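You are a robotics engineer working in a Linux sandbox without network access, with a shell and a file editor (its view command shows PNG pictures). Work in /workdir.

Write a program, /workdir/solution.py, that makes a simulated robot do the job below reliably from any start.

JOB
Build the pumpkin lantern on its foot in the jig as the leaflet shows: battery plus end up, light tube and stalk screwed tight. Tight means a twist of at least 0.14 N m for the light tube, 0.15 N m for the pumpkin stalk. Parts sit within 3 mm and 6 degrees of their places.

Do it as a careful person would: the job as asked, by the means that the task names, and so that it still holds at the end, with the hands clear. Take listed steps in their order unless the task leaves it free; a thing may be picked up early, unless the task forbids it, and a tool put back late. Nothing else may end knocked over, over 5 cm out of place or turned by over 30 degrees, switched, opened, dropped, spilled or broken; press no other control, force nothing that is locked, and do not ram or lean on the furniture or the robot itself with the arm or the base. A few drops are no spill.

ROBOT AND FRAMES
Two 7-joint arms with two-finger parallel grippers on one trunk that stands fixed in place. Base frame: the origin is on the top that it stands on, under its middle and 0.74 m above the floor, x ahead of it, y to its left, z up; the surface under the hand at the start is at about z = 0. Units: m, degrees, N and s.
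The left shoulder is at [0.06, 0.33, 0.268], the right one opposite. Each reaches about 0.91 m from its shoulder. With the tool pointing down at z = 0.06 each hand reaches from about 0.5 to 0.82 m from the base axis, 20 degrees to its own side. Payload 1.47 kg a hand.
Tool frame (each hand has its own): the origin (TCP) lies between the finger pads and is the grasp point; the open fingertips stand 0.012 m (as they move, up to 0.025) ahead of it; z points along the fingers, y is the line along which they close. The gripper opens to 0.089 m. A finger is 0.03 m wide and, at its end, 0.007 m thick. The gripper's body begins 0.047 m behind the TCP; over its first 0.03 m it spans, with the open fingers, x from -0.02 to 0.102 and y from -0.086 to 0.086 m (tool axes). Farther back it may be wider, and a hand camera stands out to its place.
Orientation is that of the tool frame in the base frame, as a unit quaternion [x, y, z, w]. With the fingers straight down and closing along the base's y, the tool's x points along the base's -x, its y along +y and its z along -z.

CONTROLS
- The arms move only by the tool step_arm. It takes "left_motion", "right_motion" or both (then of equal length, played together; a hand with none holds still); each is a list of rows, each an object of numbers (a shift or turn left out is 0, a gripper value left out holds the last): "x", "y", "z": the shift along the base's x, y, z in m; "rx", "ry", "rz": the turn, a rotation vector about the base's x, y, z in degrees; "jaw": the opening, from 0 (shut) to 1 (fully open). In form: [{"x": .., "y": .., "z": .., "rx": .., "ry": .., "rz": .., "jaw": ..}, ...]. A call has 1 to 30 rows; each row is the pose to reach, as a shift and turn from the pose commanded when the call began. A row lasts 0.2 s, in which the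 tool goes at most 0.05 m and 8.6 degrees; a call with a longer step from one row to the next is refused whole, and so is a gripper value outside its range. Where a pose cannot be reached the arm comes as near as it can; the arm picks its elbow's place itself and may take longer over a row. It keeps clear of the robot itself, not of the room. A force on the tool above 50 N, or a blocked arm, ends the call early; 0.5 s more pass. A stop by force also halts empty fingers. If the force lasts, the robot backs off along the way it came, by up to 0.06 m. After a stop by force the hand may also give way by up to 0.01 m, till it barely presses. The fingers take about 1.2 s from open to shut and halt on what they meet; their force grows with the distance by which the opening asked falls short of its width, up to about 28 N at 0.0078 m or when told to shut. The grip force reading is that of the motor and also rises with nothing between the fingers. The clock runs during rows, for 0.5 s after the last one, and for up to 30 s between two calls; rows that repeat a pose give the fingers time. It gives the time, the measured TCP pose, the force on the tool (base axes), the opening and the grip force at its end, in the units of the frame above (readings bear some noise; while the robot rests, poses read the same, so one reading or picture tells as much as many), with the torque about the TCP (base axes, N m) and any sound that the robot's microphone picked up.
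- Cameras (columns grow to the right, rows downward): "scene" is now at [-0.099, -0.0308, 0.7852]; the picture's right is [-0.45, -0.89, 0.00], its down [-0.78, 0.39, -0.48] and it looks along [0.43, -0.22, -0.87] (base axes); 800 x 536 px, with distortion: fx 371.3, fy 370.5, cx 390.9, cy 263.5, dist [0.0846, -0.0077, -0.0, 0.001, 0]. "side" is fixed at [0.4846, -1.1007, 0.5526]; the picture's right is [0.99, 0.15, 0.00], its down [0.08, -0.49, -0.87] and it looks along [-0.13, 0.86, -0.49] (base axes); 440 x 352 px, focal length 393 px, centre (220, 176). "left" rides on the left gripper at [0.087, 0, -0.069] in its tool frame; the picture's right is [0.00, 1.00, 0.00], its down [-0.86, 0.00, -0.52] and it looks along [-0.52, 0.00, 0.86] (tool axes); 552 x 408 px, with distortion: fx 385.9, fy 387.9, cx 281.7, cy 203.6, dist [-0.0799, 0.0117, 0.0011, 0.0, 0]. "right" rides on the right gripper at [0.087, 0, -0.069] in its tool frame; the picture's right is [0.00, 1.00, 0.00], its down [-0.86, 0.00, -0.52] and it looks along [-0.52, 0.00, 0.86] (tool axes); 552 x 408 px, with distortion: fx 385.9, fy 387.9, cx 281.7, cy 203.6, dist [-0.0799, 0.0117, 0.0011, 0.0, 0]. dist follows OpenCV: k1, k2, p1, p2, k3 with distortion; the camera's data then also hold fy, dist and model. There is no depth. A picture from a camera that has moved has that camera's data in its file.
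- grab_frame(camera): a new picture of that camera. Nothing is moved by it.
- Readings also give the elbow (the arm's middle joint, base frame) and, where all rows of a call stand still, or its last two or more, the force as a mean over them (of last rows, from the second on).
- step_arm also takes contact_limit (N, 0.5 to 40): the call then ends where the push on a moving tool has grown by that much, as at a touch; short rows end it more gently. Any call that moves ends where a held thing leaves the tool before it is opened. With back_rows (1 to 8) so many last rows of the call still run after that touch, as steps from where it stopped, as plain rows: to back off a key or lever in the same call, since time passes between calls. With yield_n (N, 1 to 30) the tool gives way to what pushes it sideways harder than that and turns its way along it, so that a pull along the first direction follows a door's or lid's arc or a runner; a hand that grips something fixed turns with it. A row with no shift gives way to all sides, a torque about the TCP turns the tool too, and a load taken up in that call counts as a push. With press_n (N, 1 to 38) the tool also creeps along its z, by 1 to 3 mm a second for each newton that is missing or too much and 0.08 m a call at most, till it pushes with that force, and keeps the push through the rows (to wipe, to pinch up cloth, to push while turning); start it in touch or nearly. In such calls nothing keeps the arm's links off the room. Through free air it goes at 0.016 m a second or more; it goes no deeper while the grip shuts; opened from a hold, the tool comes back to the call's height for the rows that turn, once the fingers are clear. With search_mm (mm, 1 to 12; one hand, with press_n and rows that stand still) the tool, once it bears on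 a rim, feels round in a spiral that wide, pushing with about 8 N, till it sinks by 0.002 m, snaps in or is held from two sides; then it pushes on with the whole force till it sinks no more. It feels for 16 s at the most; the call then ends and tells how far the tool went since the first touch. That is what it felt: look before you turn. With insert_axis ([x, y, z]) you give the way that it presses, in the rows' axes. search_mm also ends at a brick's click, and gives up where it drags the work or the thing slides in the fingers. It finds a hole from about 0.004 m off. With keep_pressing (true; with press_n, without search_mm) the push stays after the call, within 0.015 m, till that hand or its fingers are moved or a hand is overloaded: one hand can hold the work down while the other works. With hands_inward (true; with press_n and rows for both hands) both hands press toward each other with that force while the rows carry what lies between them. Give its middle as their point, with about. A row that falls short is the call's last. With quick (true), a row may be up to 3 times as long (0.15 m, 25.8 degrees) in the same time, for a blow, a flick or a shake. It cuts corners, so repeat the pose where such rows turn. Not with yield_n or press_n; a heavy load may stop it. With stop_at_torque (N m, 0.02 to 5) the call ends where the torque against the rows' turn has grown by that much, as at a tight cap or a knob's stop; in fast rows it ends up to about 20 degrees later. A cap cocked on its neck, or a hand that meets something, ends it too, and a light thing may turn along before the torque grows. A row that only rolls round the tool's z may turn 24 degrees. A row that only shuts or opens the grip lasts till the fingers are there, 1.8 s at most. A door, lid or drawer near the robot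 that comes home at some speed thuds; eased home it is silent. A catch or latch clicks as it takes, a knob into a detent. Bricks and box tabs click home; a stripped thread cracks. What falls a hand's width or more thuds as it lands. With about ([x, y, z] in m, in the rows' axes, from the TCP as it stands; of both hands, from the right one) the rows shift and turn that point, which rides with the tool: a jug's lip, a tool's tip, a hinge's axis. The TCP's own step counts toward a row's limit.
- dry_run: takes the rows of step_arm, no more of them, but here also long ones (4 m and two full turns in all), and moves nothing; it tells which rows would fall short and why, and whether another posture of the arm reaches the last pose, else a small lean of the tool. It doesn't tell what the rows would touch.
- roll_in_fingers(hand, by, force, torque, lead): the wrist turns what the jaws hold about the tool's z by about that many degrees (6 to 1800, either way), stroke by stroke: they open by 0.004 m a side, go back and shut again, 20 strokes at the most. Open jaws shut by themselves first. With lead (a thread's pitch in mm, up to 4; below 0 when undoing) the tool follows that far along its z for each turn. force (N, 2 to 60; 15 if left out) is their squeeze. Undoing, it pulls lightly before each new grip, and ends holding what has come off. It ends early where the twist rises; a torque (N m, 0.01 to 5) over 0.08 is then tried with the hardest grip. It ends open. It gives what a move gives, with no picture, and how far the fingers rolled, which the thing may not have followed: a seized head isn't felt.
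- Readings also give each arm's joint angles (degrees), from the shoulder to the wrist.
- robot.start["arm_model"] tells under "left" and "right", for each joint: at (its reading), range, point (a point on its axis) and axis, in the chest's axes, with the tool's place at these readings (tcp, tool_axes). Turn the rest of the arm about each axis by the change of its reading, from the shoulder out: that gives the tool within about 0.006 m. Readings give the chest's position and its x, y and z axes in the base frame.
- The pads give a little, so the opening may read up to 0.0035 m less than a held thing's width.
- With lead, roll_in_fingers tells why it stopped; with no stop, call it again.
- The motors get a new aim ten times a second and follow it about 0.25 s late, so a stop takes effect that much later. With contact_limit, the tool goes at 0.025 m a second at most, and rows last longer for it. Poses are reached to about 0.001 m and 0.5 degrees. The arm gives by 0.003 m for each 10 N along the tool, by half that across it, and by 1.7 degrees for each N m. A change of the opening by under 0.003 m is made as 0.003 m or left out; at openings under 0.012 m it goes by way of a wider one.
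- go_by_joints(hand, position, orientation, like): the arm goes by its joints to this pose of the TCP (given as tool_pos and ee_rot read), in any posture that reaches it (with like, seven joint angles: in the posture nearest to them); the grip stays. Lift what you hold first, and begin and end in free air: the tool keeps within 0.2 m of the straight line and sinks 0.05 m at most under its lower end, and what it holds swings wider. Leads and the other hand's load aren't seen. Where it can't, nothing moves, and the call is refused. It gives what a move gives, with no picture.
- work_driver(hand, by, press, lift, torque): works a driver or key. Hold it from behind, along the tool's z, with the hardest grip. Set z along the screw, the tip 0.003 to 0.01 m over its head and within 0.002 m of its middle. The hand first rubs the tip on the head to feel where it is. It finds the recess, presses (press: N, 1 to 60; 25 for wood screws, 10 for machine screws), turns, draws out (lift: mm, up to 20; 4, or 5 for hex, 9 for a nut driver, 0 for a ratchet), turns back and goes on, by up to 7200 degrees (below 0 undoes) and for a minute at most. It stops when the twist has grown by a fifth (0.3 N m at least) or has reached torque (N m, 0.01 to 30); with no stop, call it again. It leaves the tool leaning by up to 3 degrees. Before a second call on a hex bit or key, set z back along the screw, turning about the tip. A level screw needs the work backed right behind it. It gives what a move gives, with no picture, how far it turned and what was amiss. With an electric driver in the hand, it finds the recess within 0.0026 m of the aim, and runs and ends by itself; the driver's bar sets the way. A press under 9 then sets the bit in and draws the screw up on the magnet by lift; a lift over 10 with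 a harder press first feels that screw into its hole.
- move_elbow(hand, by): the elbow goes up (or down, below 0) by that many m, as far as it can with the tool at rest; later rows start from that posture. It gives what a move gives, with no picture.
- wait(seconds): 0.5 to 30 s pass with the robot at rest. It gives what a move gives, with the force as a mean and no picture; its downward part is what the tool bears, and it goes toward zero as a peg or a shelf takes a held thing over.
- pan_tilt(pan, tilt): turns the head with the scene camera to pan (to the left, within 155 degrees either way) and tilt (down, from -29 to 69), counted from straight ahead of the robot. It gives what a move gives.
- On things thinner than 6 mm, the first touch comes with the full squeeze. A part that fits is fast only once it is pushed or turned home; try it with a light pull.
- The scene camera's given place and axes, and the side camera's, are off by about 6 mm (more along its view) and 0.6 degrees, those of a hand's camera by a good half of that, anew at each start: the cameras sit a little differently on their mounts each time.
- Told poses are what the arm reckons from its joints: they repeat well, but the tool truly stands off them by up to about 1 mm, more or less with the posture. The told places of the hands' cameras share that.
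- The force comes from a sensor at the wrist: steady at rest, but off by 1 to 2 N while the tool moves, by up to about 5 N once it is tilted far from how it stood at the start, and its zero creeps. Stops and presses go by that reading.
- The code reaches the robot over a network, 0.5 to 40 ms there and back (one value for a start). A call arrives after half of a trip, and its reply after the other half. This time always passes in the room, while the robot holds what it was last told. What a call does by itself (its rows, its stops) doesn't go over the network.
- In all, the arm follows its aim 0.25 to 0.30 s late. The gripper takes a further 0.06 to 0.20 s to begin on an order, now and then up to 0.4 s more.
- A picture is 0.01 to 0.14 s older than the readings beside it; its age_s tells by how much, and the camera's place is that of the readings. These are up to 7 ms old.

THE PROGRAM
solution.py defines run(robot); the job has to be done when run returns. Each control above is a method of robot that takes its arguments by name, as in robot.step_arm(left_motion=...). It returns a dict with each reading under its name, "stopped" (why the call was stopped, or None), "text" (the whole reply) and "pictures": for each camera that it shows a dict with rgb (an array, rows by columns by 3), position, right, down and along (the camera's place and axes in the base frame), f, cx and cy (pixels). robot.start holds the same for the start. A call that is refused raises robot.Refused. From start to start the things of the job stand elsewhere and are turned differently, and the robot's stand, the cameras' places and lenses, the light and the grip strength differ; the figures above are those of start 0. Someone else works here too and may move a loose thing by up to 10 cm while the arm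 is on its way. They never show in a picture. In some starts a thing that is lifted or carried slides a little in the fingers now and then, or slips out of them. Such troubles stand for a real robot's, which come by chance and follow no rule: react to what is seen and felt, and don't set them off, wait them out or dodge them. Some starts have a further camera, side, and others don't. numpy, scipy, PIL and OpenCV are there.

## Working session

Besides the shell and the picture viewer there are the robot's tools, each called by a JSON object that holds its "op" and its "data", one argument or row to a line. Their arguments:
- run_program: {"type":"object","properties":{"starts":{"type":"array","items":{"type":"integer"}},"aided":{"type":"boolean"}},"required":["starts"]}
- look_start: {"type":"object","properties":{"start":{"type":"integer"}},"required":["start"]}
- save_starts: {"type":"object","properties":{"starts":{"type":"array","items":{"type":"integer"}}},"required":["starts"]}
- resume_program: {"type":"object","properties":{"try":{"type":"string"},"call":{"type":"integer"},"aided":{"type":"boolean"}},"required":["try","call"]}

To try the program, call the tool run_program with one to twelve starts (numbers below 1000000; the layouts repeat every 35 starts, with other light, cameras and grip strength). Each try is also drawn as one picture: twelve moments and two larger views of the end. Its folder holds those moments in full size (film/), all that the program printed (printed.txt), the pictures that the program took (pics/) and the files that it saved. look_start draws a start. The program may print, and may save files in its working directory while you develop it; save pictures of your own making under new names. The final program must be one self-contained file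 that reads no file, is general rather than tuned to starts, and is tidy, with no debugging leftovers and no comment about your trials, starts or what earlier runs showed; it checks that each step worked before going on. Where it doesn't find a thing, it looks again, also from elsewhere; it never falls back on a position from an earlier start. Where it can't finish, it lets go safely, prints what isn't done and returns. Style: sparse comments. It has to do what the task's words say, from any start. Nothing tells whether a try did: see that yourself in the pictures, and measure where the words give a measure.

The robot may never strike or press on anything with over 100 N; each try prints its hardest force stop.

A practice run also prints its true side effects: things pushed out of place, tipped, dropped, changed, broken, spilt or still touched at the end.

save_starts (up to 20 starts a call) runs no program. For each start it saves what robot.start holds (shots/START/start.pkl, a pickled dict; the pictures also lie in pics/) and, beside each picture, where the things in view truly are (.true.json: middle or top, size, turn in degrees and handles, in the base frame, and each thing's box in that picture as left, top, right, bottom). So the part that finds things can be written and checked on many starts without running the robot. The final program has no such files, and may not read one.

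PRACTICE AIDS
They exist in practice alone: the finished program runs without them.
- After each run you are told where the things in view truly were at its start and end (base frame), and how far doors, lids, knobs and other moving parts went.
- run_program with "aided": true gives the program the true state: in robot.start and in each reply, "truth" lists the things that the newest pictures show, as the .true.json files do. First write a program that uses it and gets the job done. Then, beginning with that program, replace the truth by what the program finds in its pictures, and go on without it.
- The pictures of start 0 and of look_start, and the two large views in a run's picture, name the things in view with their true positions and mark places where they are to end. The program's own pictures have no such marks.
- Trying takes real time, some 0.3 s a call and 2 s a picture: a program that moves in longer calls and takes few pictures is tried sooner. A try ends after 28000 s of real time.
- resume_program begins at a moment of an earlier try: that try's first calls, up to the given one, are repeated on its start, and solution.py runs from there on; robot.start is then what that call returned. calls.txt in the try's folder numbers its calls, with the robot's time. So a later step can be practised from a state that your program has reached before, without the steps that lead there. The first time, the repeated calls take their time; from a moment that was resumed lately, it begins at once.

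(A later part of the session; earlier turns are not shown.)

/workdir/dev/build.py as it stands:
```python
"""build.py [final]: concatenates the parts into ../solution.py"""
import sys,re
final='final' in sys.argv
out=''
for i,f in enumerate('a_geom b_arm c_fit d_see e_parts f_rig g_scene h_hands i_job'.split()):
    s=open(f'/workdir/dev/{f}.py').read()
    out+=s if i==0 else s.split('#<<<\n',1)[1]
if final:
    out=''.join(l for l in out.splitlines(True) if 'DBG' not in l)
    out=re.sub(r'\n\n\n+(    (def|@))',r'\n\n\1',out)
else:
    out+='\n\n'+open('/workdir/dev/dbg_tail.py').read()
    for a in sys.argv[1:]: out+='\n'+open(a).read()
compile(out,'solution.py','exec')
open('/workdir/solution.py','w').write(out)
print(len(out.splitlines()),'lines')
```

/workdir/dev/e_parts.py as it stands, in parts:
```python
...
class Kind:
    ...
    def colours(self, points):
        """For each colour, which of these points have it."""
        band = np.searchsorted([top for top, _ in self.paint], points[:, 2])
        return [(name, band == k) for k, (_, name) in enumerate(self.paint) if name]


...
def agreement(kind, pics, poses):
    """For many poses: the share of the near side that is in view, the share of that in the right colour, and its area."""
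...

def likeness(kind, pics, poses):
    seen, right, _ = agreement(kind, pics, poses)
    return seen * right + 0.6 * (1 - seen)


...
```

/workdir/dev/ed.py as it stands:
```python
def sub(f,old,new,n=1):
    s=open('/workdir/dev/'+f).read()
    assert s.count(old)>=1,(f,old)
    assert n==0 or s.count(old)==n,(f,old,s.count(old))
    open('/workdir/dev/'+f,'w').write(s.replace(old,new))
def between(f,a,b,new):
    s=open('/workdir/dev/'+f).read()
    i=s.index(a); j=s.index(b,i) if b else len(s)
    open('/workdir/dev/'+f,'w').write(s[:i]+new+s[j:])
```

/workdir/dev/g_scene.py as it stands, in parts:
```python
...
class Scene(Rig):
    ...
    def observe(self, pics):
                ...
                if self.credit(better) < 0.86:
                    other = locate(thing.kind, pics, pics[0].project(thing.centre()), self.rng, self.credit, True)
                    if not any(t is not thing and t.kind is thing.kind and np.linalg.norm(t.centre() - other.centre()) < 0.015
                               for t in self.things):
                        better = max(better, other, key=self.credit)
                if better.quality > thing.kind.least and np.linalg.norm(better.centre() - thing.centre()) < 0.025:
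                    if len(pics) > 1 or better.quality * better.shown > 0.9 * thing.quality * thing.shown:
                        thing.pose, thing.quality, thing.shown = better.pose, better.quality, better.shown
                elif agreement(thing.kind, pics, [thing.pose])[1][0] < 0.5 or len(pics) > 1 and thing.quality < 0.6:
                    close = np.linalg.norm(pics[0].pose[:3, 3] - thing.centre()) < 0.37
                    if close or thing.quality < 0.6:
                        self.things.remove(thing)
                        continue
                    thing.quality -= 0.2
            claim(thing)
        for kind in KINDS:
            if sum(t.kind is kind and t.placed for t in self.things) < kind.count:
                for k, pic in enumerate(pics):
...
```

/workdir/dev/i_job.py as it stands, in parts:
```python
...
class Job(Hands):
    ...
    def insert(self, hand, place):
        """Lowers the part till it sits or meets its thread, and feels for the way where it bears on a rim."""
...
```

{"op": "run_program", "data": {
  "starts": [38,39,44,61,86,60,48,52],
  "aided": true
}}

```text
start 38: the program ran to its end; ended at 979 s after 509 calls; force stops 0; side effects: none; picture: runs/049_start38/film.png
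truly, at the start (base frame, m): battery middle [0.406, -0.057, 0.025], turned 105.0 degrees; pumpkin lobe middle [0.429, -0.284, 0.019], turned -84.0 degrees; pumpkin lobe middle [0.337, -0.071, 0.019], turned -175.0 degrees; pumpkin lobe middle [0.483, -0.116, 0.019], turned -47.0 degrees; pumpkin lobe middle [0.785, -0.39, 0.019], turned 146.0 degrees; pumpkin lobe middle [0.488, -0.461, 0.019], turned -46.0 degrees; pumpkin lobe middle [0.503, -0.213, 0.019], turned -41.0 degrees; pumpkin crown middle [0.137, -0.229, 0.012], turned 132.0 degrees; pumpkin leaf middle [0.56, -0.441, 0.004], turned -42.0 degrees; light tube middle [0.34, -0.366, 0.016], turned -141.0 degrees; pumpkin stalk middle [0.618, -0.311, 0.016], turned -88.0 degrees; lantern leaflet middle [0.592, 0.043, 0.133], turned -46.0 degrees; lantern foot middle [0.375, -0.191, 0.016], turned -45.0 degrees
truly, at the end (base frame, m): battery middle [0.375, -0.191, 0.029], turned 67.0 degrees; pumpkin lobe middle [0.33, -0.201, 0.06], turned -166.0 degrees; pumpkin lobe middle [0.389, -0.146, 0.06], turned 73.0 degrees; pumpkin lobe middle [0.406, -0.224, 0.06], turned -47.0 degrees; pumpkin lobe middle [0.343, -0.157, 0.06], turned 133.0 degrees; pumpkin lobe middle [0.42, -0.18, 0.06], turned 13.0 degrees; pumpkin lobe middle [0.362, -0.235, 0.06], turned -106.0 degrees; pumpkin crown middle [0.375, -0.19, 0.119], turned 162.0 degrees; pumpkin leaf middle [0.389, -0.205, 0.135], turned -47.0 degrees; light tube middle [0.375, -0.191, 0.085], turned 103.0 degrees; pumpkin stalk middle [0.375, -0.191, 0.155], turned -146.0 degrees; lantern leaflet middle [0.592, 0.043, 0.133], turned -46.0 degrees
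add: the crown slipped out of the left hand
The lantern is built.

start 39: the program ran to its end; ended at 980 s after 523 calls; force stops 0; side effects: none; picture: runs/049_start39/film.png
truly, at the start (base frame, m): battery middle [0.359, 0.215, 0.025], turned 6.0 degrees; pumpkin lobe middle [0.192, 0.048, 0.019], turned -19.0 degrees; pumpkin lobe middle [0.141, 0.166, 0.019], turned 11.0 degrees; pumpkin lobe middle [0.472, -0.256, 0.019], turned -75.0 degrees; pumpkin lobe middle [0.289, -0.082, 0.019], turned -19.0 degrees; pumpkin lobe middle [0.198, -0.261, 0.019], turned 68.0 degrees; pumpkin lobe middle [0.384, -0.094, 0.019], turned -80.0 degrees; pumpkin crown middle [0.492, 0.124, 0.012], turned 125.0 degrees; pumpkin leaf middle [0.394, -0.459, 0.004], turned 25.0 degrees; light tube middle [0.398, -0.574, 0.016], turned -49.0 degrees; pumpkin stalk middle [0.22, -0.485, 0.016], turned 54.0 degrees; lantern leaflet middle [0.653, -0.193, 0.133], turned -87.0 degrees; lantern foot middle [0.33, -0.2, 0.016], turned -90.0 degrees
truly, at the end (base frame, m): battery middle [0.33, -0.2, 0.029], turned -77.0 degrees; pumpkin lobe middle [0.329, -0.246, 0.06], turned -91.0 degrees; pumpkin lobe middle [0.291, -0.175, 0.06], turned 148.0 degrees; pumpkin lobe middle [0.371, -0.178, 0.06], turned 28.0 degrees; pumpkin lobe middle [0.332, -0.154, 0.06], turned 88.0 degrees; pumpkin lobe middle [0.289, -0.222, 0.06], turned -152.0 degrees; pumpkin lobe middle [0.369, -0.224, 0.06], turned -32.0 degrees; pumpkin crown middle [0.33, -0.199, 0.119], turned 55.0 degrees; pumpkin leaf middle [0.33, -0.22, 0.135], turned -92.0 degrees; light tube middle [0.33, -0.2, 0.085], turned 150.0 degrees; pumpkin stalk middle [0.33, -0.2, 0.155], turned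 33.0 degrees; lantern foot middle [0.33, -0.2, 0.016], turned -92.0 degrees
add: the lobe slipped out of the left hand
add: the crown slipped out of the left hand
The lantern is built.

start 44: the program ran to its end; ended at 976 s after 489 calls; force stops 0; side effects: none; picture: runs/049_start44/film.png
truly, at the start (base frame, m): battery middle [0.527, -0.077, 0.025], turned 141.0 degrees; pumpkin lobe middle [0.158, 0.184, 0.019], turned -152.0 degrees; pumpkin lobe middle [0.54, -0.214, 0.02], turned 8.0 degrees; pumpkin lobe middle [0.121, -0.034, 0.019], turned 16.0 degrees; pumpkin lobe middle [0.5, -0.481, 0.019], turned -160.0 degrees; pumpkin lobe middle [0.483, -0.343, 0.019], turned 39.0 degrees; pumpkin lobe middle [0.297, -0.305, 0.019], turned -85.0 degrees; pumpkin crown middle [0.431, -0.088, 0.012], turned 103.0 degrees; pumpkin leaf middle [0.196, -0.227, 0.004], turned -179.0 degrees; light tube middle [0.188, -0.118, 0.016], turned -97.0 degrees; pumpkin stalk middle [0.401, -0.322, 0.016], turned 27.0 degrees; lantern leaflet middle [0.664, -0.169, 0.133], turned -90.0 degrees; lantern foot middle [0.33, -0.2, 0.016], turned -90.0 degrees
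truly, at the end (base frame, m): battery middle [0.33, -0.2, 0.029], turned 165.0 degrees; pumpkin lobe middle [0.329, -0.246, 0.06], turned -91.0 degrees; pumpkin lobe middle [0.331, -0.154, 0.06], turned 88.0 degrees; pumpkin lobe middle [0.29, -0.176, 0.06], turned 148.0 degrees; pumpkin lobe middle [0.289, -0.222, 0.06], turned -151.0 degrees; pumpkin lobe middle [0.371, -0.178, 0.06], turned 28.0 degrees; pumpkin lobe middle [0.369, -0.224, 0.06], turned -32.0 degrees; pumpkin crown middle [0.33, -0.2, 0.119], turned 99.0 degrees; pumpkin leaf middle [0.33, -0.22, 0.135], turned -91.0 degrees; light tube middle [0.33, -0.2, 0.085], turned -2.0 degrees; pumpkin stalk middle [0.33, -0.2, 0.155], turned -3.0 degrees; lantern foot middle [0.33, -0.2, 0.016], turned -92.0 degrees
The lantern is built.

start 61: the program ran to its end; ended at 946 s after 517 calls; force stops 0; side effects: none; picture: runs/049_start61/film.png
truly, at the start (base frame, m): battery middle [0.472, 0.585, 0.025], turned -33.0 degrees; pumpkin lobe middle [0.138, 0.139, 0.019], turned -3.0 degrees; pumpkin lobe middle [0.441, 0.204, 0.019], turned 179.0 degrees; pumpkin lobe middle [0.319, 0.319, 0.019], turned 93.0 degrees; pumpkin lobe middle [0.466, -0.168, 0.019], turned -94.0 degrees; pumpkin lobe middle [0.213, -0.107, 0.019], turned 145.0 degrees; pumpkin lobe middle [0.489, 0.054, 0.019], turned 34.0 degrees; pumpkin crown middle [0.479, 0.491, 0.012], turned 110.0 degrees; pumpkin leaf middle [0.146, 0.019, 0.004], turned 118.0 degrees; light tube middle [0.495, -0.05, 0.016], turned -116.0 degrees; pumpkin stalk middle [0.37, -0.083, 0.016], turned 162.0 degrees; lantern leaflet middle [0.619, 0.2, 0.133], turned -90.0 degrees; lantern foot middle [0.33, 0.2,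 0.016], turned -90.0 degrees
truly, at the end (base frame, m): battery middle [0.33, 0.2, 0.029], turned -146.0 degrees; pumpkin lobe middle [0.332, 0.246, 0.06], turned 88.0 degrees; pumpkin lobe middle [0.328, 0.154, 0.06], turned -92.0 degrees; pumpkin lobe middle [0.371, 0.221, 0.06], turned 28.0 degrees; pumpkin lobe middle [0.29, 0.178, 0.06], turned -152.0 degrees; pumpkin lobe middle [0.291, 0.225, 0.06], turned 148.0 degrees; pumpkin lobe middle [0.369, 0.175, 0.06], turned -32.0 degrees; pumpkin crown middle [0.331, 0.2, 0.119], turned 34.0 degrees; pumpkin leaf middle [0.33, 0.18, 0.135], turned -92.0 degrees; light tube middle [0.33, 0.2, 0.085], turned 119.0 degrees; pumpkin stalk middle [0.33, 0.2, 0.155], turned 158.0 degrees; lantern foot middle [0.33, 0.2, 0.016], turned -92.0 degrees; lantern leaflet middle [0.62, 0.2, 0.133], turned -90.0 degrees
add: the leaf is not where it was
The lantern is built.

start 86: the program ran to its end; ended at 1012 s after 543 calls; force stops 0; side effects: none; picture: runs/049_start86/film.png
truly, at the start (base frame, m): battery middle [0.585, 0.407, 0.025], turned 95.0 degrees; pumpkin lobe middle [0.483, 0.479, 0.019], turned 127.0 degrees; pumpkin lobe middle [0.509, 0.13, 0.019], turned -1.0 degrees; pumpkin lobe middle [0.41, 0.325, 0.019], turned -118.0 degrees; pumpkin lobe middle [0.271, 0.125, 0.019], turned 11.0 degrees; pumpkin lobe middle [0.289, 0.259, 0.019], turned 175.0 degrees; pumpkin lobe middle [0.429, 0.036, 0.019], turned 141.0 degrees; pumpkin crown middle [0.684, 0.302, 0.012], turned 127.0 degrees; pumpkin leaf middle [0.098, 0.042, 0.004], turned 11.0 degrees; light tube middle [0.185, 0.194, 0.016], turned 63.0 degrees; pumpkin stalk middle [0.053, 0.101, 0.016], turned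 33.0 degrees; lantern leaflet middle [0.6, -0.046, 0.133], turned -133.0 degrees; lantern foot middle [0.375, 0.191, 0.016], turned -135.0 degrees
truly, at the end (base frame, m): battery middle [0.374, 0.191, 0.029], turned 59.0 degrees; pumpkin lobe middle [0.409, 0.223, 0.06], turned 43.0 degrees; pumpkin lobe middle [0.419, 0.178, 0.06], turned -17.0 degrees; pumpkin lobe middle [0.364, 0.236, 0.06], turned 103.0 degrees; pumpkin lobe middle [0.341, 0.16, 0.06], turned -137.0 degrees; pumpkin lobe middle [0.331, 0.204, 0.06], turned 163.0 degrees; pumpkin lobe middle [0.385, 0.146, 0.06], turned -77.0 degrees; pumpkin crown middle [0.375, 0.191, 0.119], turned 45.0 degrees; pumpkin leaf middle [0.36, 0.177, 0.135], turned -137.0 degrees; light tube middle [0.375, 0.191, 0.085], turned 49.0 degrees; pumpkin stalk middle [0.375, 0.191, 0.155], turned -99.0 degrees; lantern leaflet middle [0.6, -0.046, 0.133], turned -133.0 degrees
add: the lobe slipped out of the left hand
add: the right hand closed to 15 mm, not 22 mm
The lantern is built.

start 60: the program ran to its end; ended at 977 s after 522 calls; force stops 0; side effects: none; picture: runs/049_start60/film.png
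truly, at the start (base frame, m): battery middle [0.491, 0.247, 0.025], turned -113.0 degrees; pumpkin lobe middle [0.26, 0.271, 0.019], turned 21.0 degrees; pumpkin lobe middle [0.461, 0.448, 0.019], turned 116.0 degrees; pumpkin lobe middle [0.67, 0.237, 0.019], turned 47.0 degrees; pumpkin lobe middle [0.528, 0.155, 0.019], turned 80.0 degrees; pumpkin lobe middle [0.179, -0.149, 0.018], turned 60.0 degrees; pumpkin lobe middle [0.33, 0.106, 0.019], turned 63.0 degrees; pumpkin crown middle [0.697, 0.394, 0.012], turned 58.0 degrees; pumpkin leaf middle [0.25, -0.234, 0.004], turned -74.0 degrees; light tube middle [0.2, -0.028, 0.016], turned -127.0 degrees; pumpkin stalk middle [0.086, -0.088, 0.016], turned -48.0 degrees; lantern leaflet middle [0.571, -0.065, 0.133], turned -134.0 degrees; lantern foot middle [0.375, 0.191, 0.016], turned -135.0 degrees
truly, at the end (base frame, m): battery middle [0.375, 0.19, 0.029], turned -131.0 degrees; pumpkin lobe middle [0.341, 0.159, 0.06], turned -137.0 degrees; pumpkin lobe middle [0.409, 0.222, 0.06], turned 43.0 degrees; pumpkin lobe middle [0.331, 0.204, 0.06], turned 163.0 degrees; pumpkin lobe middle [0.419, 0.177, 0.06], turned -17.0 degrees; pumpkin lobe middle [0.365, 0.236, 0.06], turned 102.0 degrees; pumpkin lobe middle [0.385, 0.145, 0.06], turned -77.0 degrees; pumpkin crown middle [0.375, 0.19, 0.119], turned -11.0 degrees; pumpkin leaf middle [0.361, 0.176, 0.135], turned -136.0 degrees; light tube middle [0.375, 0.191, 0.085], turned -178.0 degrees; pumpkin stalk middle [0.375, 0.191, 0.155], turned 5.0 degrees; lantern leaflet middle [0.571, -0.065, 0.133], turned -134.0 degrees
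The lantern is built.

start 48: the program ran to its end; ended at 1056 s after 563 calls; force stops 0; side effects: none; picture: runs/049_start48/film.png
truly, at the start (base frame, m): battery middle [0.286, 0.168, 0.025], turned 159.0 degrees; pumpkin lobe middle [0.136, -0.127, 0.019], turned -130.0 degrees; pumpkin lobe middle [0.436, 0.193, 0.019], turned -134.0 degrees; pumpkin lobe middle [0.265, 0.336, 0.019], turned -125.0 degrees; pumpkin lobe middle [0.222, -0.355, 0.019], turned -55.0 degrees; pumpkin lobe middle [0.368, -0.21, 0.019], turned 52.0 degrees; pumpkin lobe middle [0.305, -0.348, 0.019], turned 141.0 degrees; pumpkin crown middle [0.478, 0.306, 0.012], turned -16.0 degrees; pumpkin leaf middle [0.379, -0.43, 0.004], turned 178.0 degrees; light tube middle [0.573, -0.462, 0.016], turned -21.0 degrees; pumpkin stalk middle [0.463, -0.127, 0.016], turned 99.0 degrees; lantern leaflet middle [0.631, -0.03, 0.133], turned -93.0 degrees; lantern foot middle [0.33, -0.1, 0.016], turned -90.0 degrees
truly, at the end (base frame, m): battery middle [0.33, -0.1, 0.029], turned 123.0 degrees; pumpkin lobe middle [0.328, -0.146, 0.06], turned -92.0 degrees; pumpkin lobe middle [0.289, -0.122, 0.06], turned -152.0 degrees; pumpkin lobe middle [0.291, -0.075, 0.06], turned 148.0 degrees; pumpkin lobe middle [0.369, -0.125, 0.06], turned -32.0 degrees; pumpkin lobe middle [0.371, -0.078, 0.06], turned 28.0 degrees; pumpkin lobe middle [0.332, -0.054, 0.06], turned 88.0 degrees; pumpkin crown middle [0.33, -0.1, 0.119], turned -79.0 degrees; pumpkin leaf middle [0.33, -0.12, 0.135], turned -91.0 degrees; light tube middle [0.33, -0.1, 0.085], turned 82.0 degrees; pumpkin stalk middle [0.33, -0.1, 0.155], turned 75.0 degrees
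add: the right hand met something: stopped in row 4 (right hand): the force on the tool changed by as much as was asked; the commanded pose now lies on the row's line, as far along as the tool got
add: the light tube is not where it was
add: the lobe has slid in the left hand
add: the lobe does not go into its place
The lantern is built.

start 52: the program ran to its end; ended at 978 s after 524 calls; force stops 0; side effects: none; picture: runs/049_start52/film.png
truly, at the start (base frame, m): battery middle [0.18, -0.046, 0.025], turned 13.0 degrees; pumpkin lobe middle [0.089, -0.12, 0.019], turned -126.0 degrees; pumpkin lobe middle [0.371, 0.196, 0.019], turned 82.0 degrees; pumpkin lobe middle [0.101, 0.113, 0.019], turned 118.0 degrees; pumpkin lobe middle [0.245, -0.286, 0.019], turned 125.0 degrees; pumpkin lobe middle [0.255, -0.143, 0.019], turned 16.0 degrees; pumpkin lobe middle [0.306, -0.108, 0.019], turned -29.0 degrees; pumpkin crown middle [0.235, 0.03, 0.012], turned 47.0 degrees; pumpkin leaf middle [0.583, -0.449, 0.004], turned -142.0 degrees; light tube middle [0.758, -0.324, 0.016], turned 16.0 degrees; pumpkin stalk middle [0.427, -0.322, 0.016], turned 51.0 degrees; lantern leaflet middle [0.594, -0.026, 0.133], turned -52.0 degrees; lantern foot middle [0.375, -0.191, 0.016], turned -45.0 degrees
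truly, at the end (base frame, m): battery middle [0.374, -0.191, 0.029], turned -23.0 degrees; pumpkin lobe middle [0.33, -0.201, 0.06], turned -167.0 degrees; pumpkin lobe middle [0.343, -0.157, 0.06], turned 133.0 degrees; pumpkin lobe middle [0.419, -0.18, 0.06], turned 13.0 degrees; pumpkin lobe middle [0.406, -0.224, 0.06], turned -47.0 degrees; pumpkin lobe middle [0.361, -0.235, 0.06], turned -107.0 degrees; pumpkin lobe middle [0.388, -0.146, 0.06], turned 73.0 degrees; pumpkin crown middle [0.374, -0.19, 0.119], turned 79.0 degrees; pumpkin leaf middle [0.389, -0.205, 0.135], turned -45.0 degrees; light tube middle [0.375, -0.191, 0.085], turned 72.0 degrees; pumpkin stalk middle [0.375, -0.191, 0.155], turned 23.0 degrees
The lantern is built.
```

```bash
cd /workdir/dev; for r in 48 86 61; do echo == $r; cut -c1-200 ../runs/049_start$r/log.txt | grep -v "forces\|tighten" | grep -B5 -A5 "TROUBLE add"; done; grep -h PRESS ../runs/049_start*/log.txt | cut -c1-250
```

```text
== 48
[121] review [('battery', 0.59)]
[127] yaws [(' leaf', 178.0), (' tube', -21.0), (' foot', -90.0)] -90.1
[127] review [('battery', 0.81)]
[127] === add ['light tube'] 10
[140] pick light tube right q0.89 d0.0 a0.0 tilt0 w0.032 False [ 0.58 -0.45  0.02] [ 8.9 15. ] | err [ 5.77 56.86  0.58] tilt 90/90
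[144] TROUBLE add the right hand met something: stopped in row 4 (right hand): the force on the tool changed by as much as was asked; the commanded pose now lies on the row's line, as far along as the
[145] === add ['light tube'] 10
[151] TROUBLE add the light tube is not where it was | pick:1782 < fetch:2108 < add:2416
[151] === add ['light tube'] 10
[162] pick light tube right q0.78 d0.7 a1.0 tilt1 w0.032 False [ 0.58 -0.51  0.02] [ 9.17 15.  ] | err [1.95 0.21 1.27] tilt 89/90
[166] grip right 0.0323 28.1
[182] held light tube right ['l', 'r'] q0.82 s0.99 [-0.16  0.1   0.34] [-0.18  0.22  0.3 ] | err [ 0.53 -1.48 -0.26] tilt 45/46
[187] grip left 0.0316 28.0
--
[420] down left [ 0.01 -0.34 -1.06] F [ 0.8 -0.6  0.4] M [ 0.01 -0.07  0.01] 0.0119 True []
[423] === add ['lobe'] 8
[434] pick lobe left q0.83 d0.4 a0.4 tilt1 w0.012 False [ 0.14 -0.13  0.02] [15. 15.] | err [0.27 0.58 1.37] tilt 102/79
[439] grip left 0.0119 27.7
[452] held lobe left ['r', 'l'] q0.93 s0.92 [ 3.34 -1.71  6.69] [ -1.56 -24.58   0.3 ] | err [ 0.99  0.45 -1.49] tilt 116/64
[452] TROUBLE add the lobe has slid in the left hand | hand_over:1957 < fetch:2112 < add:2416
[452] === add ['lobe'] 7
[459] held lobe left ['r', 'l'] q0.58 s0.90 [ 2.49 -0.34 -2.16] [-0.78 -1.74 -0.33] | err [ 1.32 -1.18  0.08] tilt 127/52
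[463] held lobe left ['r', 'l'] q0.69 s0.90 [ 0.16  0.29 -1.59] [-0.13 -0.47  0.01] | err [ 0.68  0.44 -1.15] tilt 128/52
[467] grip right 0.0119 27.9
[476] held lobe right ['r'] q0.83 s0.76 [0.16 0.12 0.76] [-0.41 -0.02 -0.54] | err [ 0.48 -0.47 -1.27] tilt 180/0
--
[491] down right [ -0.     1.73 -13.07] F [-0.5  0.9  1. ] M [-0.16 -0.05  0.01] 0.0119 True []
[493] down right [  0.46  -2.34 -12.69] F [-0.7  0.9  0.5] M [-0.05 -0.09  0.02] 0.0119 True []
[495] down right [ -1.31   1.5  -12.84] F [-0.4  0.8  1.1] M [-0.04 -0.08  0.01] 0.0119 True []
[497] down right [  2.08   1.19 -13.1 ] F [-0.8  0.4  0.7] M [-0.02 -0.02  0.01] 0.0119 True []
[499] down right [ -1.36  -2.83 -12.54] F [-0.6  0.5  0.2] M [-0.02 -0.05  0.02] 0.0119 True []
[499] TROUBLE add the lobe does not go into its place | insert:2206 < add:2420
[502] === add ['lobe'] 7
[504] held lobe right ['r'] q0.72 s0.76 [ 0.23 -0.29  0.34] [ 2.04 -1.23 -0.07] | err [ 0.59  0.2  -1.61] tilt 178/3
[516] held lobe right ['r', 'l'] q0.61 s0.81 [ 0.65 -0.16  0.01] [ 1.84 -1.35  0.06] | err [ 0.8   0.   -0.67] tilt 178/3
[525] down right [-1.36  0.24  0.9 ] F [-0.3  0.8  0.4] M [0.04 0.   0.02] 0.0119 True []
[528] === add ['lobe'] 7
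== 86
[476] down right [ 1.16 -1.02 -0.51] F [ 0.  -0.2  1.1] M [0.06 0.1  0.  ] 0.0122 True []
[479] === add ['lobe'] 6
[493] pick lobe left q0.86 d0.7 a0.6 tilt12 w0.012 False [0.51 0.13 0.02] [15. 15.] | err [-0.34  0.4   1.39] tilt 102/79
[498] grip left 0.0122 27.8
[500] stopped step_arm stopped in row 6 (left hand): the held thing left the tool; the commanded pose is now the measured one
[500] TROUBLE add the lobe slipped out of the left hand | call:1087 < line:1229 < withdraw:1720 < pick:1816 < fetch:2108 < add:2416
[501] === add ['lobe'] 5
[505] look_for lobe [0.51 0.13 0.01] 1 [(array([0.53, 0.13, 0.02]), np.float64(0.97)), (array([0.48, 0.48, 0.02]), np.float64(0.88)), (array([0.43, 0.04, 0.02]), np.float64(0.97))]
[514] pick lobe left q0.82 d1.8 a1.1 tilt11 w0.012 False [0.43 0.04 0.02] [15. 15.] | err [ 0.06 -0.08  1.31] tilt 101/79
[518] grip left 0.0122 27.6
[534] held lobe left ['r', 'l'] q0.87 s0.90 [-0.11  1.03  1.21] [-0.15 -0.03 -0.88] | err [-0.3   0.89 -0.23] tilt 45/135
--
[705] yaws [(' leaf', 11.0), (' tube', 49.0), (' foot', -137.0)] -137.0
[705] review [('lobe', 0.93), ('lobe', 1.0), ('battery', 1.0), ('lobe', 1.0), ('lobe', 0.93), ('lobe', 0.98), ('lobe', 0.97), ('crown', 0.99)]
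[705] === add ['leaf'] 2
[718] pick leaf right q0.76 d1.0 a0.3 tilt35 w0.022 True [0.09 0.04 0.  ] [ 4.6 15. ] | err [0.45 0.2  1.23] tilt 0/0
[722] grip right 0.0154 27.9
[725] TROUBLE add the right hand closed to 15 mm, not 22 mm | grip:1765 < pick:1813 < fetch:2108 < add:2416
[726] === add ['leaf'] 1
[732] look_for leaf [0.09 0.04 0.01] 1 [(array([0.09, 0.03, 0.  ]), np.float64(0.92))]
[741] pick leaf left q0.90 d0.7 a0.0 tilt40 w0.022 True [0.09 0.03 0.  ] [ 3.38 14.87] | err [-1.03 -0.17  0.05] tilt 0/0
[745] grip left 0.0221 27.7
[748] refused left [  57.  -12.   -4.  150.   39.   66. -138.] [ 47. -10.   1. 135. -35.  79. 133.]
== 61
[652] held crown left ['l'] q0.87 s0.78 [ 0.82 -0.01  0.34] [-0.08  0.14 -0.05] | err [ 0.28  1.04 -0.32] tilt 0/0
[658] down left [-0.19  0.02 -0.83] F [-1.4  0.5  0.5] M [-0.07 -0.18  0.04] 0.0247 True []
[664] yaws [(' leaf', 118.0), (' tube', 119.0), (' foot', -91.0)] -91.8
[664] review [('lobe', 0.97), ('lobe', 0.95), ('lobe', 0.87), ('lobe', 1.0), ('lobe', 1.0), ('battery', 1.0), ('lobe', 0.82), ('crown', 0.99)]
[664] === add ['leaf'] 2
[675] TROUBLE add the leaf is not where it was | pick:1782 < fetch:2108 < add:2416
[675] === add ['leaf'] 1
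[679] look_for leaf [0.15 0.01 0.01] 1 [(array([0.18, 0.09, 0.  ]), np.float64(0.94))]
[689] pick leaf left q0.90 d0.6 a0.0 tilt0 w0.022 True [0.18 0.09 0.  ] [ 4.21 15.  ] | err [0.22 0.92 0.51] tilt 0/0
[694] grip left 0.022 27.8
[700] held leaf left ['l'] q0.73 s0.67 [ 0.67 -0.83  1.07] [ 0.01 -0.17  1.78] | err [-0.87  0.58 -0.76] tilt 0/0
```

View /workdir/runs/049_start48/film.png

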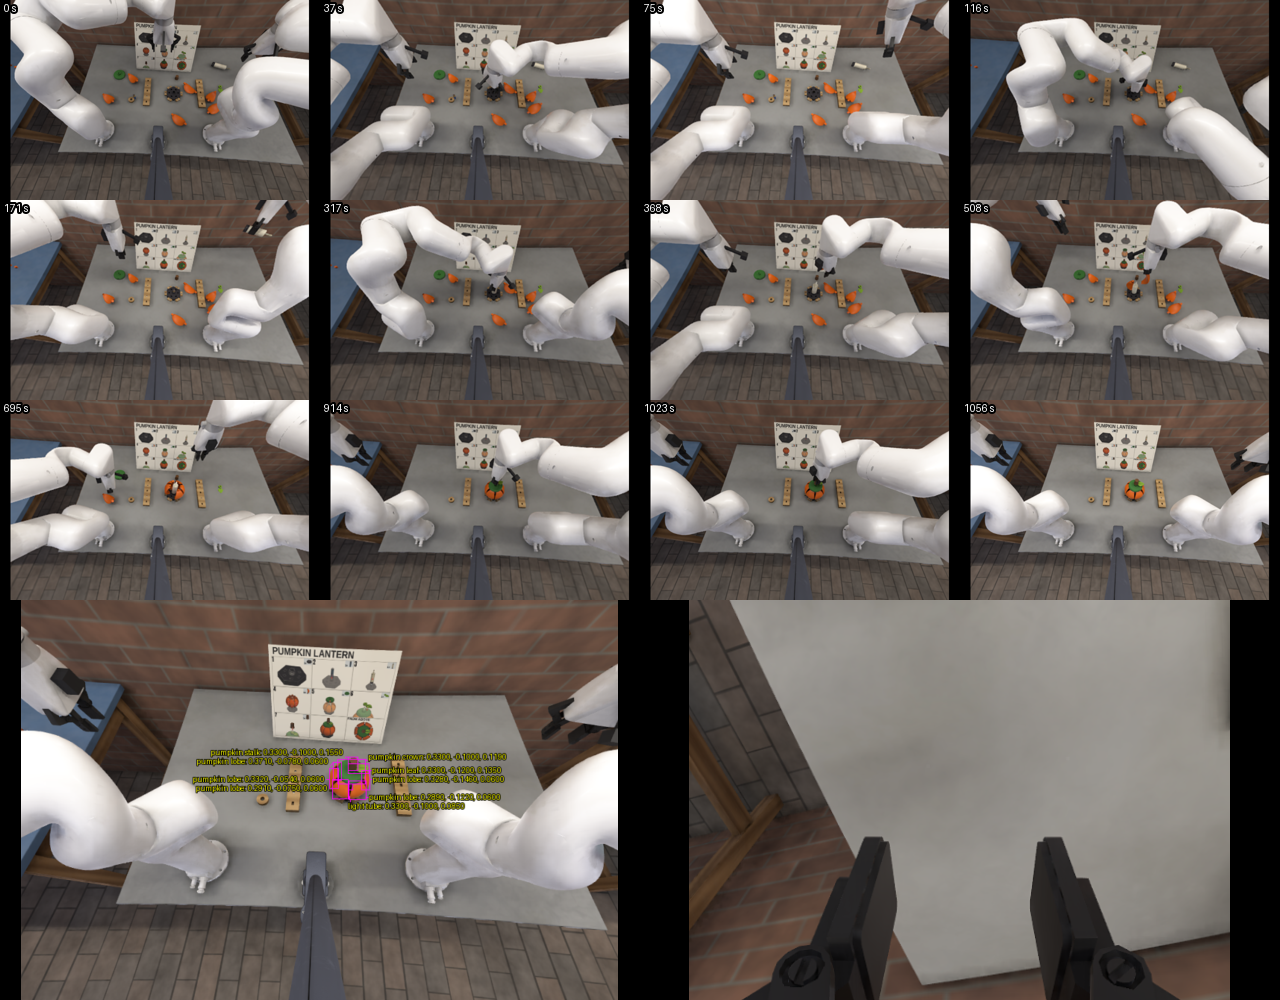

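```bash
cd /workdir/dev; cat > /tmp/e.py <<'EOF'
import sys; sys.path.insert(0,'/workdir/dev')
from ed import *
sub('g_scene.py','''                elif agreement(thing.kind, pics, [thing.pose])[1][0] < 0.5 or len(pics) > 1 and thing.quality < 0.6:
''','''                elif missed(thing, pics, 0.5) or len(pics) > 1 and (thing.quality < 0.6 or missed(thing, pics[:1], 0.35)):
''')
sub('e_parts.py','''def likeness(kind''','''def missed(thing, pics, least):
    """Whether the pictures show the part's place with less than this share of its colours."""
    seen, right, _ = agreement(thing.kind, pics, [thing.pose])
    return seen[0] > 0.25 and right[0] < least


def likeness(kind''')
EOF
python3 /tmp/e.py; python3 build.py
```

```text
2532 lines
```

{"op": "run_program", "data": {
  "starts": [50,53,54,56,57,58,62,63],
  "aided": true
}}

```text
start 50: the program ran to its end; ended at 969 s after 498 calls; force stops 0; side effects: none; picture: runs/050_start50/film.png
truly, at the start (base frame, m): battery middle [0.476, 0.13, 0.025], turned -128.0 degrees; pumpkin lobe middle [0.484, -0.063, 0.019], turned -111.0 degrees; pumpkin lobe middle [0.482, -0.133, 0.019], turned 152.0 degrees; pumpkin lobe middle [0.292, 0.258, 0.019], turned 79.0 degrees; pumpkin lobe middle [0.235, -0.151, 0.019], turned -155.0 degrees; pumpkin lobe middle [0.155, -0.028, 0.019], turned -126.0 degrees; pumpkin lobe middle [0.246, -0.475, 0.019], turned -144.0 degrees; pumpkin crown middle [0.182, 0.046, 0.012], turned -4.0 degrees; pumpkin leaf middle [0.378, -0.54, 0.004], turned 148.0 degrees; light tube middle [0.322, -0.213, 0.016], turned 47.0 degrees; pumpkin stalk middle [0.517, -0.408, 0.016], turned 100.0 degrees; lantern leaflet middle [0.665, -0.057, 0.133], turned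 -90.0 degrees; lantern foot middle [0.33, -0.1, 0.016], turned -90.0 degrees
truly, at the end (base frame, m): battery middle [0.33, -0.101, 0.029], turned -133.0 degrees; pumpkin lobe middle [0.332, -0.054, 0.06], turned 88.0 degrees; pumpkin lobe middle [0.371, -0.078, 0.06], turned 28.0 degrees; pumpkin lobe middle [0.29, -0.122, 0.06], turned -152.0 degrees; pumpkin lobe middle [0.369, -0.125, 0.06], turned -32.0 degrees; pumpkin lobe middle [0.328, -0.146, 0.06], turned -92.0 degrees; pumpkin lobe middle [0.291, -0.076, 0.06], turned 148.0 degrees; pumpkin crown middle [0.331, -0.1, 0.119], turned -45.0 degrees; pumpkin leaf middle [0.33, -0.121, 0.135], turned -91.0 degrees; light tube middle [0.33, -0.1, 0.085], turned 22.0 degrees; pumpkin stalk middle [0.33, -0.1, 0.155], turned 146.0 degrees
The lantern is built.

start 53: the program ran to its end; ended at 1002 s after 526 calls; force stops 0; side effects: none; picture: runs/050_start53/film.png
truly, at the start (base frame, m): battery middle [0.464, 0.336, 0.025], turned 138.0 degrees; pumpkin lobe middle [0.193, 0.323, 0.019], turned 73.0 degrees; pumpkin lobe middle [0.392, 0.452, 0.019], turned -145.0 degrees; pumpkin lobe middle [0.157, 0.492, 0.019], turned -177.0 degrees; pumpkin lobe middle [0.272, -0.074, 0.019], turned 136.0 degrees; pumpkin lobe middle [0.549, -0.188, 0.019], turned 45.0 degrees; pumpkin lobe middle [0.271, 0.292, 0.019], turned 50.0 degrees; pumpkin crown middle [0.439, 0.65, 0.012], turned -154.0 degrees; pumpkin leaf middle [0.395, 0.099, 0.004], turned -39.0 degrees; light tube middle [0.345, -0.165, 0.016], turned 0.0 degrees; pumpkin stalk middle [0.439, -0.09, 0.016], turned 142.0 degrees; lantern foot middle [0.33, 0.2, 0.016], turned -90.0 degrees; lantern leaflet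 middle [0.653, 0.296, 0.133], turned -92.0 degrees
truly, at the end (base frame, m): battery middle [0.33, 0.2, 0.029], turned 118.0 degrees; pumpkin lobe middle [0.371, 0.222, 0.06], turned 28.0 degrees; pumpkin lobe middle [0.328, 0.154, 0.06], turned -92.0 degrees; pumpkin lobe middle [0.289, 0.178, 0.06], turned -152.0 degrees; pumpkin lobe middle [0.331, 0.246, 0.06], turned 88.0 degrees; pumpkin lobe middle [0.291, 0.225, 0.06], turned 148.0 degrees; pumpkin lobe middle [0.369, 0.176, 0.06], turned -32.0 degrees; pumpkin crown middle [0.33, 0.2, 0.119], turned -171.0 degrees; pumpkin leaf middle [0.33, 0.18, 0.135], turned -90.0 degrees; light tube middle [0.33, 0.2, 0.085], turned 148.0 degrees; pumpkin stalk middle [0.33, 0.2, 0.155], turned 95.0 degrees; lantern leaflet middle [0.653, 0.296, 0.133], turned -92.0 degrees; lantern foot middle [0.33, 0.2, 0.016], turned -92.0 degrees
The lantern is built.

start 54: the program ran to its end; ended at 944 s after 497 calls; force stops 0; side effects: none; picture: runs/050_start54/film.png
truly, at the start (base frame, m): battery middle [0.099, 0.128, 0.025], turned 164.0 degrees; pumpkin lobe middle [0.185, -0.031, 0.019], turned 6.0 degrees; pumpkin lobe middle [0.252, -0.297, 0.019], turned 67.0 degrees; pumpkin lobe middle [0.312, -0.089, 0.019], turned -64.0 degrees; pumpkin lobe middle [0.412, -0.511, 0.019], turned 26.0 degrees; pumpkin lobe middle [0.598, -0.354, 0.019], turned 28.0 degrees; pumpkin lobe middle [0.372, -0.058, 0.019], turned -144.0 degrees; pumpkin crown middle [0.175, 0.089, 0.012], turned 138.0 degrees; pumpkin leaf middle [0.506, -0.424, 0.004], turned 169.0 degrees; light tube middle [0.5, -0.213, 0.016], turned -53.0 degrees; pumpkin stalk middle [0.728, -0.367, 0.016], turned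 178.0 degrees; lantern leaflet middle [0.558, 0.06, 0.133], turned -54.0 degrees; lantern foot middle [0.375, -0.191, 0.016], turned -45.0 degrees
truly, at the end (base frame, m): battery middle [0.375, -0.191, 0.029], turned 61.0 degrees; pumpkin lobe middle [0.329, -0.202, 0.06], turned -167.0 degrees; pumpkin lobe middle [0.362, -0.235, 0.06], turned -107.0 degrees; pumpkin lobe middle [0.419, -0.18, 0.06], turned 13.0 degrees; pumpkin lobe middle [0.343, -0.157, 0.06], turned 133.0 degrees; pumpkin lobe middle [0.388, -0.147, 0.06], turned 73.0 degrees; pumpkin lobe middle [0.406, -0.225, 0.06], turned -47.0 degrees; pumpkin crown middle [0.374, -0.191, 0.119], turned 119.0 degrees; pumpkin leaf middle [0.389, -0.205, 0.135], turned -46.0 degrees; light tube middle [0.375, -0.191, 0.085], turned 42.0 degrees; pumpkin stalk middle [0.375, -0.191, 0.155], turned 85.0 degrees; lantern leaflet middle [0.558, 0.06, 0.133], turned -54.0 degrees
The lantern is built.

start 56: the program ran to its end; ended at 1024 s after 561 calls; force stops 0; side effects: none; picture: runs/050_start56/film.png
truly, at the start (base frame, m): battery middle [0.283, -0.15, 0.025], turned -9.0 degrees; pumpkin lobe middle [0.243, -0.36, 0.019], turned -160.0 degrees; pumpkin lobe middle [0.376, -0.016, 0.019], turned 59.0 degrees; pumpkin lobe middle [0.474, -0.236, 0.019], turned 6.0 degrees; pumpkin lobe middle [0.388, -0.388, 0.019], turned 87.0 degrees; pumpkin lobe middle [0.602, -0.448, 0.019], turned -176.0 degrees; pumpkin lobe middle [0.672, -0.23, 0.019], turned -28.0 degrees; pumpkin crown middle [0.073, 0.102, 0.012], turned 177.0 degrees; pumpkin leaf middle [0.369, -0.323, 0.004], turned -141.0 degrees; light tube middle [0.458, -0.451, 0.016], turned -155.0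 degrees; pumpkin stalk middle [0.771, -0.331, 0.016], turned 49.0 degrees; lantern leaflet middle [0.522, 0.064, 0.133], turned -46.0 degrees; lantern foot middle [0.375, -0.191, 0.016], turned -45.0 degrees
truly, at the end (base frame, m): battery middle [0.375, -0.191, 0.029], turned -49.0 degrees; pumpkin lobe middle [0.343, -0.157, 0.06], turned 133.0 degrees; pumpkin lobe middle [0.362, -0.235, 0.06], turned -107.0 degrees; pumpkin lobe middle [0.42, -0.181, 0.06], turned 13.0 degrees; pumpkin lobe middle [0.388, -0.147, 0.06], turned 74.0 degrees; pumpkin lobe middle [0.406, -0.225, 0.06], turned -47.0 degrees; pumpkin lobe middle [0.33, -0.201, 0.06], turned -167.0 degrees; pumpkin crown middle [0.375, -0.191, 0.119], turned 147.0 degrees; pumpkin leaf middle [0.389, -0.205, 0.135], turned -45.0 degrees; light tube middle [0.375, -0.191, 0.085], turned 126.0 degrees; pumpkin stalk middle [0.375, -0.191, 0.155], turned 107.0 degrees; lantern leaflet middle [0.522, 0.064, 0.133], turned -46.0 degrees; lantern foot middle [0.375, -0.191, 0.016], turned -47.0 degrees
The lantern is built.

start 57: the program ran to its end; ended at 990 s after 510 calls; force stops 0; side effects: none; picture: runs/050_start57/film.png
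truly, at the start (base frame, m): battery middle [0.142, 0.096, 0.025], turned -60.0 degrees; pumpkin lobe middle [0.37, 0.236, 0.019], turned 110.0 degrees; pumpkin lobe middle [0.312, 0.366, 0.019], turned 10.0 degrees; pumpkin lobe middle [0.425, -0.139, 0.019], turned 91.0 degrees; pumpkin lobe middle [0.182, -0.167, 0.019], turned 107.0 degrees; pumpkin lobe middle [0.187, -0.338, 0.019], turned -70.0 degrees; pumpkin lobe middle [0.32, -0.141, 0.019], turned -172.0 degrees; pumpkin crown middle [0.503, 0.272, 0.012], turned -28.0 degrees; pumpkin leaf middle [0.436, -0.284, 0.004], turned -176.0 degrees; light tube middle [0.295, -0.38, 0.016], turned -178.0 degrees; pumpkin stalk middle [0.402, -0.371, 0.016], turned -163.0 degrees; lantern leaflet middle [0.584, -0.028, 0.133], turned -89.0 degrees; lantern foot middle [0.28, -0.05, 0.016], turned -90.0 degrees
truly, at the end (base frame, m): battery middle [0.28, -0.05, 0.029], turned -99.0 degrees; pumpkin lobe middle [0.278, -0.096, 0.06], turned -92.0 degrees; pumpkin lobe middle [0.239, -0.072, 0.06], turned -152.0 degrees; pumpkin lobe middle [0.321, -0.028, 0.06], turned 28.0 degrees; pumpkin lobe middle [0.319, -0.075, 0.06], turned -32.0 degrees; pumpkin lobe middle [0.241, -0.026, 0.06], turned 148.0 degrees; pumpkin lobe middle [0.282, -0.004, 0.06], turned 88.0 degrees; pumpkin crown middle [0.28, -0.05, 0.119], turned -62.0 degrees; pumpkin leaf middle [0.28, -0.07, 0.135], turned -91.0 degrees; light tube middle [0.28, -0.05, 0.085], turned 58.0 degrees; pumpkin stalk middle [0.28, -0.05, 0.155], turned 148.0 degrees
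The lantern is built.

start 58: the program ran to its end; ended at 993 s after 498 calls; force stops 0; side effects: none; picture: runs/050_start58/film.png
truly, at the start (base frame, m): battery middle [0.588, 0.453, 0.025], turned -152.0 degrees; pumpkin lobe middle [0.53, 0.374, 0.019], turned -45.0 degrees; pumpkin lobe middle [0.401, 0.319, 0.019], turned -100.0 degrees; pumpkin lobe middle [0.661, 0.246, 0.019], turned 153.0 degrees; pumpkin lobe middle [0.502, 0.196, 0.019], turned 114.0 degrees; pumpkin lobe middle [0.196, 0.003, 0.019], turned 136.0 degrees; pumpkin lobe middle [0.225, 0.257, 0.019], turned -107.0 degrees; pumpkin crown middle [0.788, 0.392, 0.012], turned 101.0 degrees; pumpkin leaf middle [0.455, 0.081, 0.004], turned 36.0 degrees; light tube middle [0.3, 0.355, 0.016], turned 90.0 degrees; pumpkin stalk middle [0.265, -0.068, 0.016], turned -21.0 degrees; lantern leaflet middle [0.599, -0.04, 0.133], turned -135.0 degrees; lantern foot middle [0.375, 0.191, 0.016], turned -135.0 degrees
truly, at the end (base frame, m): battery middle [0.375, 0.191, 0.029], turned 130.0 degrees; pumpkin lobe middle [0.331, 0.204, 0.06], turned 163.0 degrees; pumpkin lobe middle [0.419, 0.177, 0.06], turned -17.0 degrees; pumpkin lobe middle [0.409, 0.222, 0.06], turned 43.0 degrees; pumpkin lobe middle [0.385, 0.146, 0.06], turned -78.0 degrees; pumpkin lobe middle [0.365, 0.236, 0.06], turned 103.0 degrees; pumpkin lobe middle [0.341, 0.16, 0.06], turned -138.0 degrees; pumpkin crown middle [0.375, 0.191, 0.119], turned 28.0 degrees; pumpkin leaf middle [0.36, 0.176, 0.135], turned -137.0 degrees; light tube middle [0.375, 0.191, 0.085], turned 48.0 degrees; pumpkin stalk middle [0.375, 0.191, 0.155], turned -99.0 degrees
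The lantern is built.

start 62: the program ran to its end; ended at 1047 s after 559 calls; force stops 0; side effects: none; picture: runs/050_start62/film.png
truly, at the start (base frame, m): battery middle [0.341, 0.402, 0.025], turned 97.0 degrees; pumpkin lobe middle [0.656, 0.338, 0.019], turned -173.0 degrees; pumpkin lobe middle [0.701, 0.401, 0.019], turned -129.0 degrees; pumpkin lobe middle [0.273, 0.356, 0.019], turned 145.0 degrees; pumpkin lobe middle [0.072, 0.142, 0.019], turned 48.0 degrees; pumpkin lobe middle [0.164, 0.192, 0.019], turned -71.0 degrees; pumpkin lobe middle [0.433, 0.062, 0.019], turned -55.0 degrees; pumpkin crown middle [0.608, 0.539, 0.012], turned -19.0 degrees; pumpkin leaf middle [0.21, -0.075, 0.004], turned 178.0 degrees; light tube middle [0.207, 0.285, 0.016], turned -159.0 degrees; pumpkin stalk middle [0.321, 0.064, 0.016], turned -47.0 degrees; lantern leaflet middle [0.679, 0.048, 0.133], turned -133.0 degrees; lantern foot middle [0.375, 0.191, 0.016], turned -135.0 degrees
truly, at the end (base frame, m): battery middle [0.374, 0.191, 0.029], turned 34.0 degrees; pumpkin lobe middle [0.341, 0.159, 0.06], turned -137.0 degrees; pumpkin lobe middle [0.419, 0.177, 0.06], turned -16.0 degrees; pumpkin lobe middle [0.385, 0.146, 0.06], turned -77.0 degrees; pumpkin lobe middle [0.331, 0.204, 0.06], turned 163.0 degrees; pumpkin lobe middle [0.364, 0.236, 0.06], turned 104.0 degrees; pumpkin lobe middle [0.408, 0.222, 0.06], turned 44.0 degrees; pumpkin crown middle [0.375, 0.19, 0.119], turned -46.0 degrees; pumpkin leaf middle [0.36, 0.176, 0.135], turned -136.0 degrees; light tube middle [0.375, 0.191, 0.085], turned 104.0 degrees; pumpkin stalk middle [0.375, 0.191, 0.155], turned -84.0 degrees
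add: the lobe does not go into its place
add: the lobe has slid in the left hand
The lantern is built.

start 63: the program ran to its end; ended at 1001 s after 508 calls; force stops 0; side effects: none; picture: runs/050_start63/film.png
truly, at the start (base frame, m): battery middle [0.47, 0.211, 0.025], turned 3.0 degrees; pumpkin lobe middle [0.325, 0.441, 0.019], turned -112.0 degrees; pumpkin lobe middle [0.616, 0.399, 0.019], turned -65.0 degrees; pumpkin lobe middle [0.476, 0.595, 0.019], turned -48.0 degrees; pumpkin lobe middle [0.35, 0.076, 0.019], turned -101.0 degrees; pumpkin lobe middle [0.148, 0.071, 0.019], turned -86.0 degrees; pumpkin lobe middle [0.303, 0.125, 0.019], turned 73.0 degrees; pumpkin crown middle [0.744, 0.326, 0.012], turned 18.0 degrees; pumpkin leaf middle [0.326, 0.297, 0.004], turned 146.0 degrees; light tube middle [0.214, -0.02, 0.016], turned 31.0 degrees; pumpkin stalk middle [0.109, -0.041, 0.016], turned -124.0 degrees; lantern leaflet middle [0.618, -0.017, 0.133], turned -137.0 degrees; lantern foot middle [0.375, 0.191, 0.016], turned -135.0 degrees
truly, at the end (base frame, m): battery middle [0.375, 0.191, 0.029], turned -1.0 degrees; pumpkin lobe middle [0.419, 0.178, 0.06], turned -17.0 degrees; pumpkin lobe middle [0.385, 0.146, 0.06], turned -77.0 degrees; pumpkin lobe middle [0.341, 0.16, 0.06], turned -137.0 degrees; pumpkin lobe middle [0.365, 0.236, 0.06], turned 103.0 degrees; pumpkin lobe middle [0.331, 0.205, 0.06], turned 163.0 degrees; pumpkin lobe middle [0.409, 0.223, 0.06], turned 43.0 degrees; pumpkin crown middle [0.375, 0.191, 0.119], turned 50.0 degrees; pumpkin leaf middle [0.361, 0.176, 0.135], turned -136.0 degrees; light tube middle [0.375, 0.191, 0.085], turned 174.0 degrees; pumpkin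 stalk middle [0.375, 0.191, 0.155], turned 83.0 degrees
The lantern is built.
```

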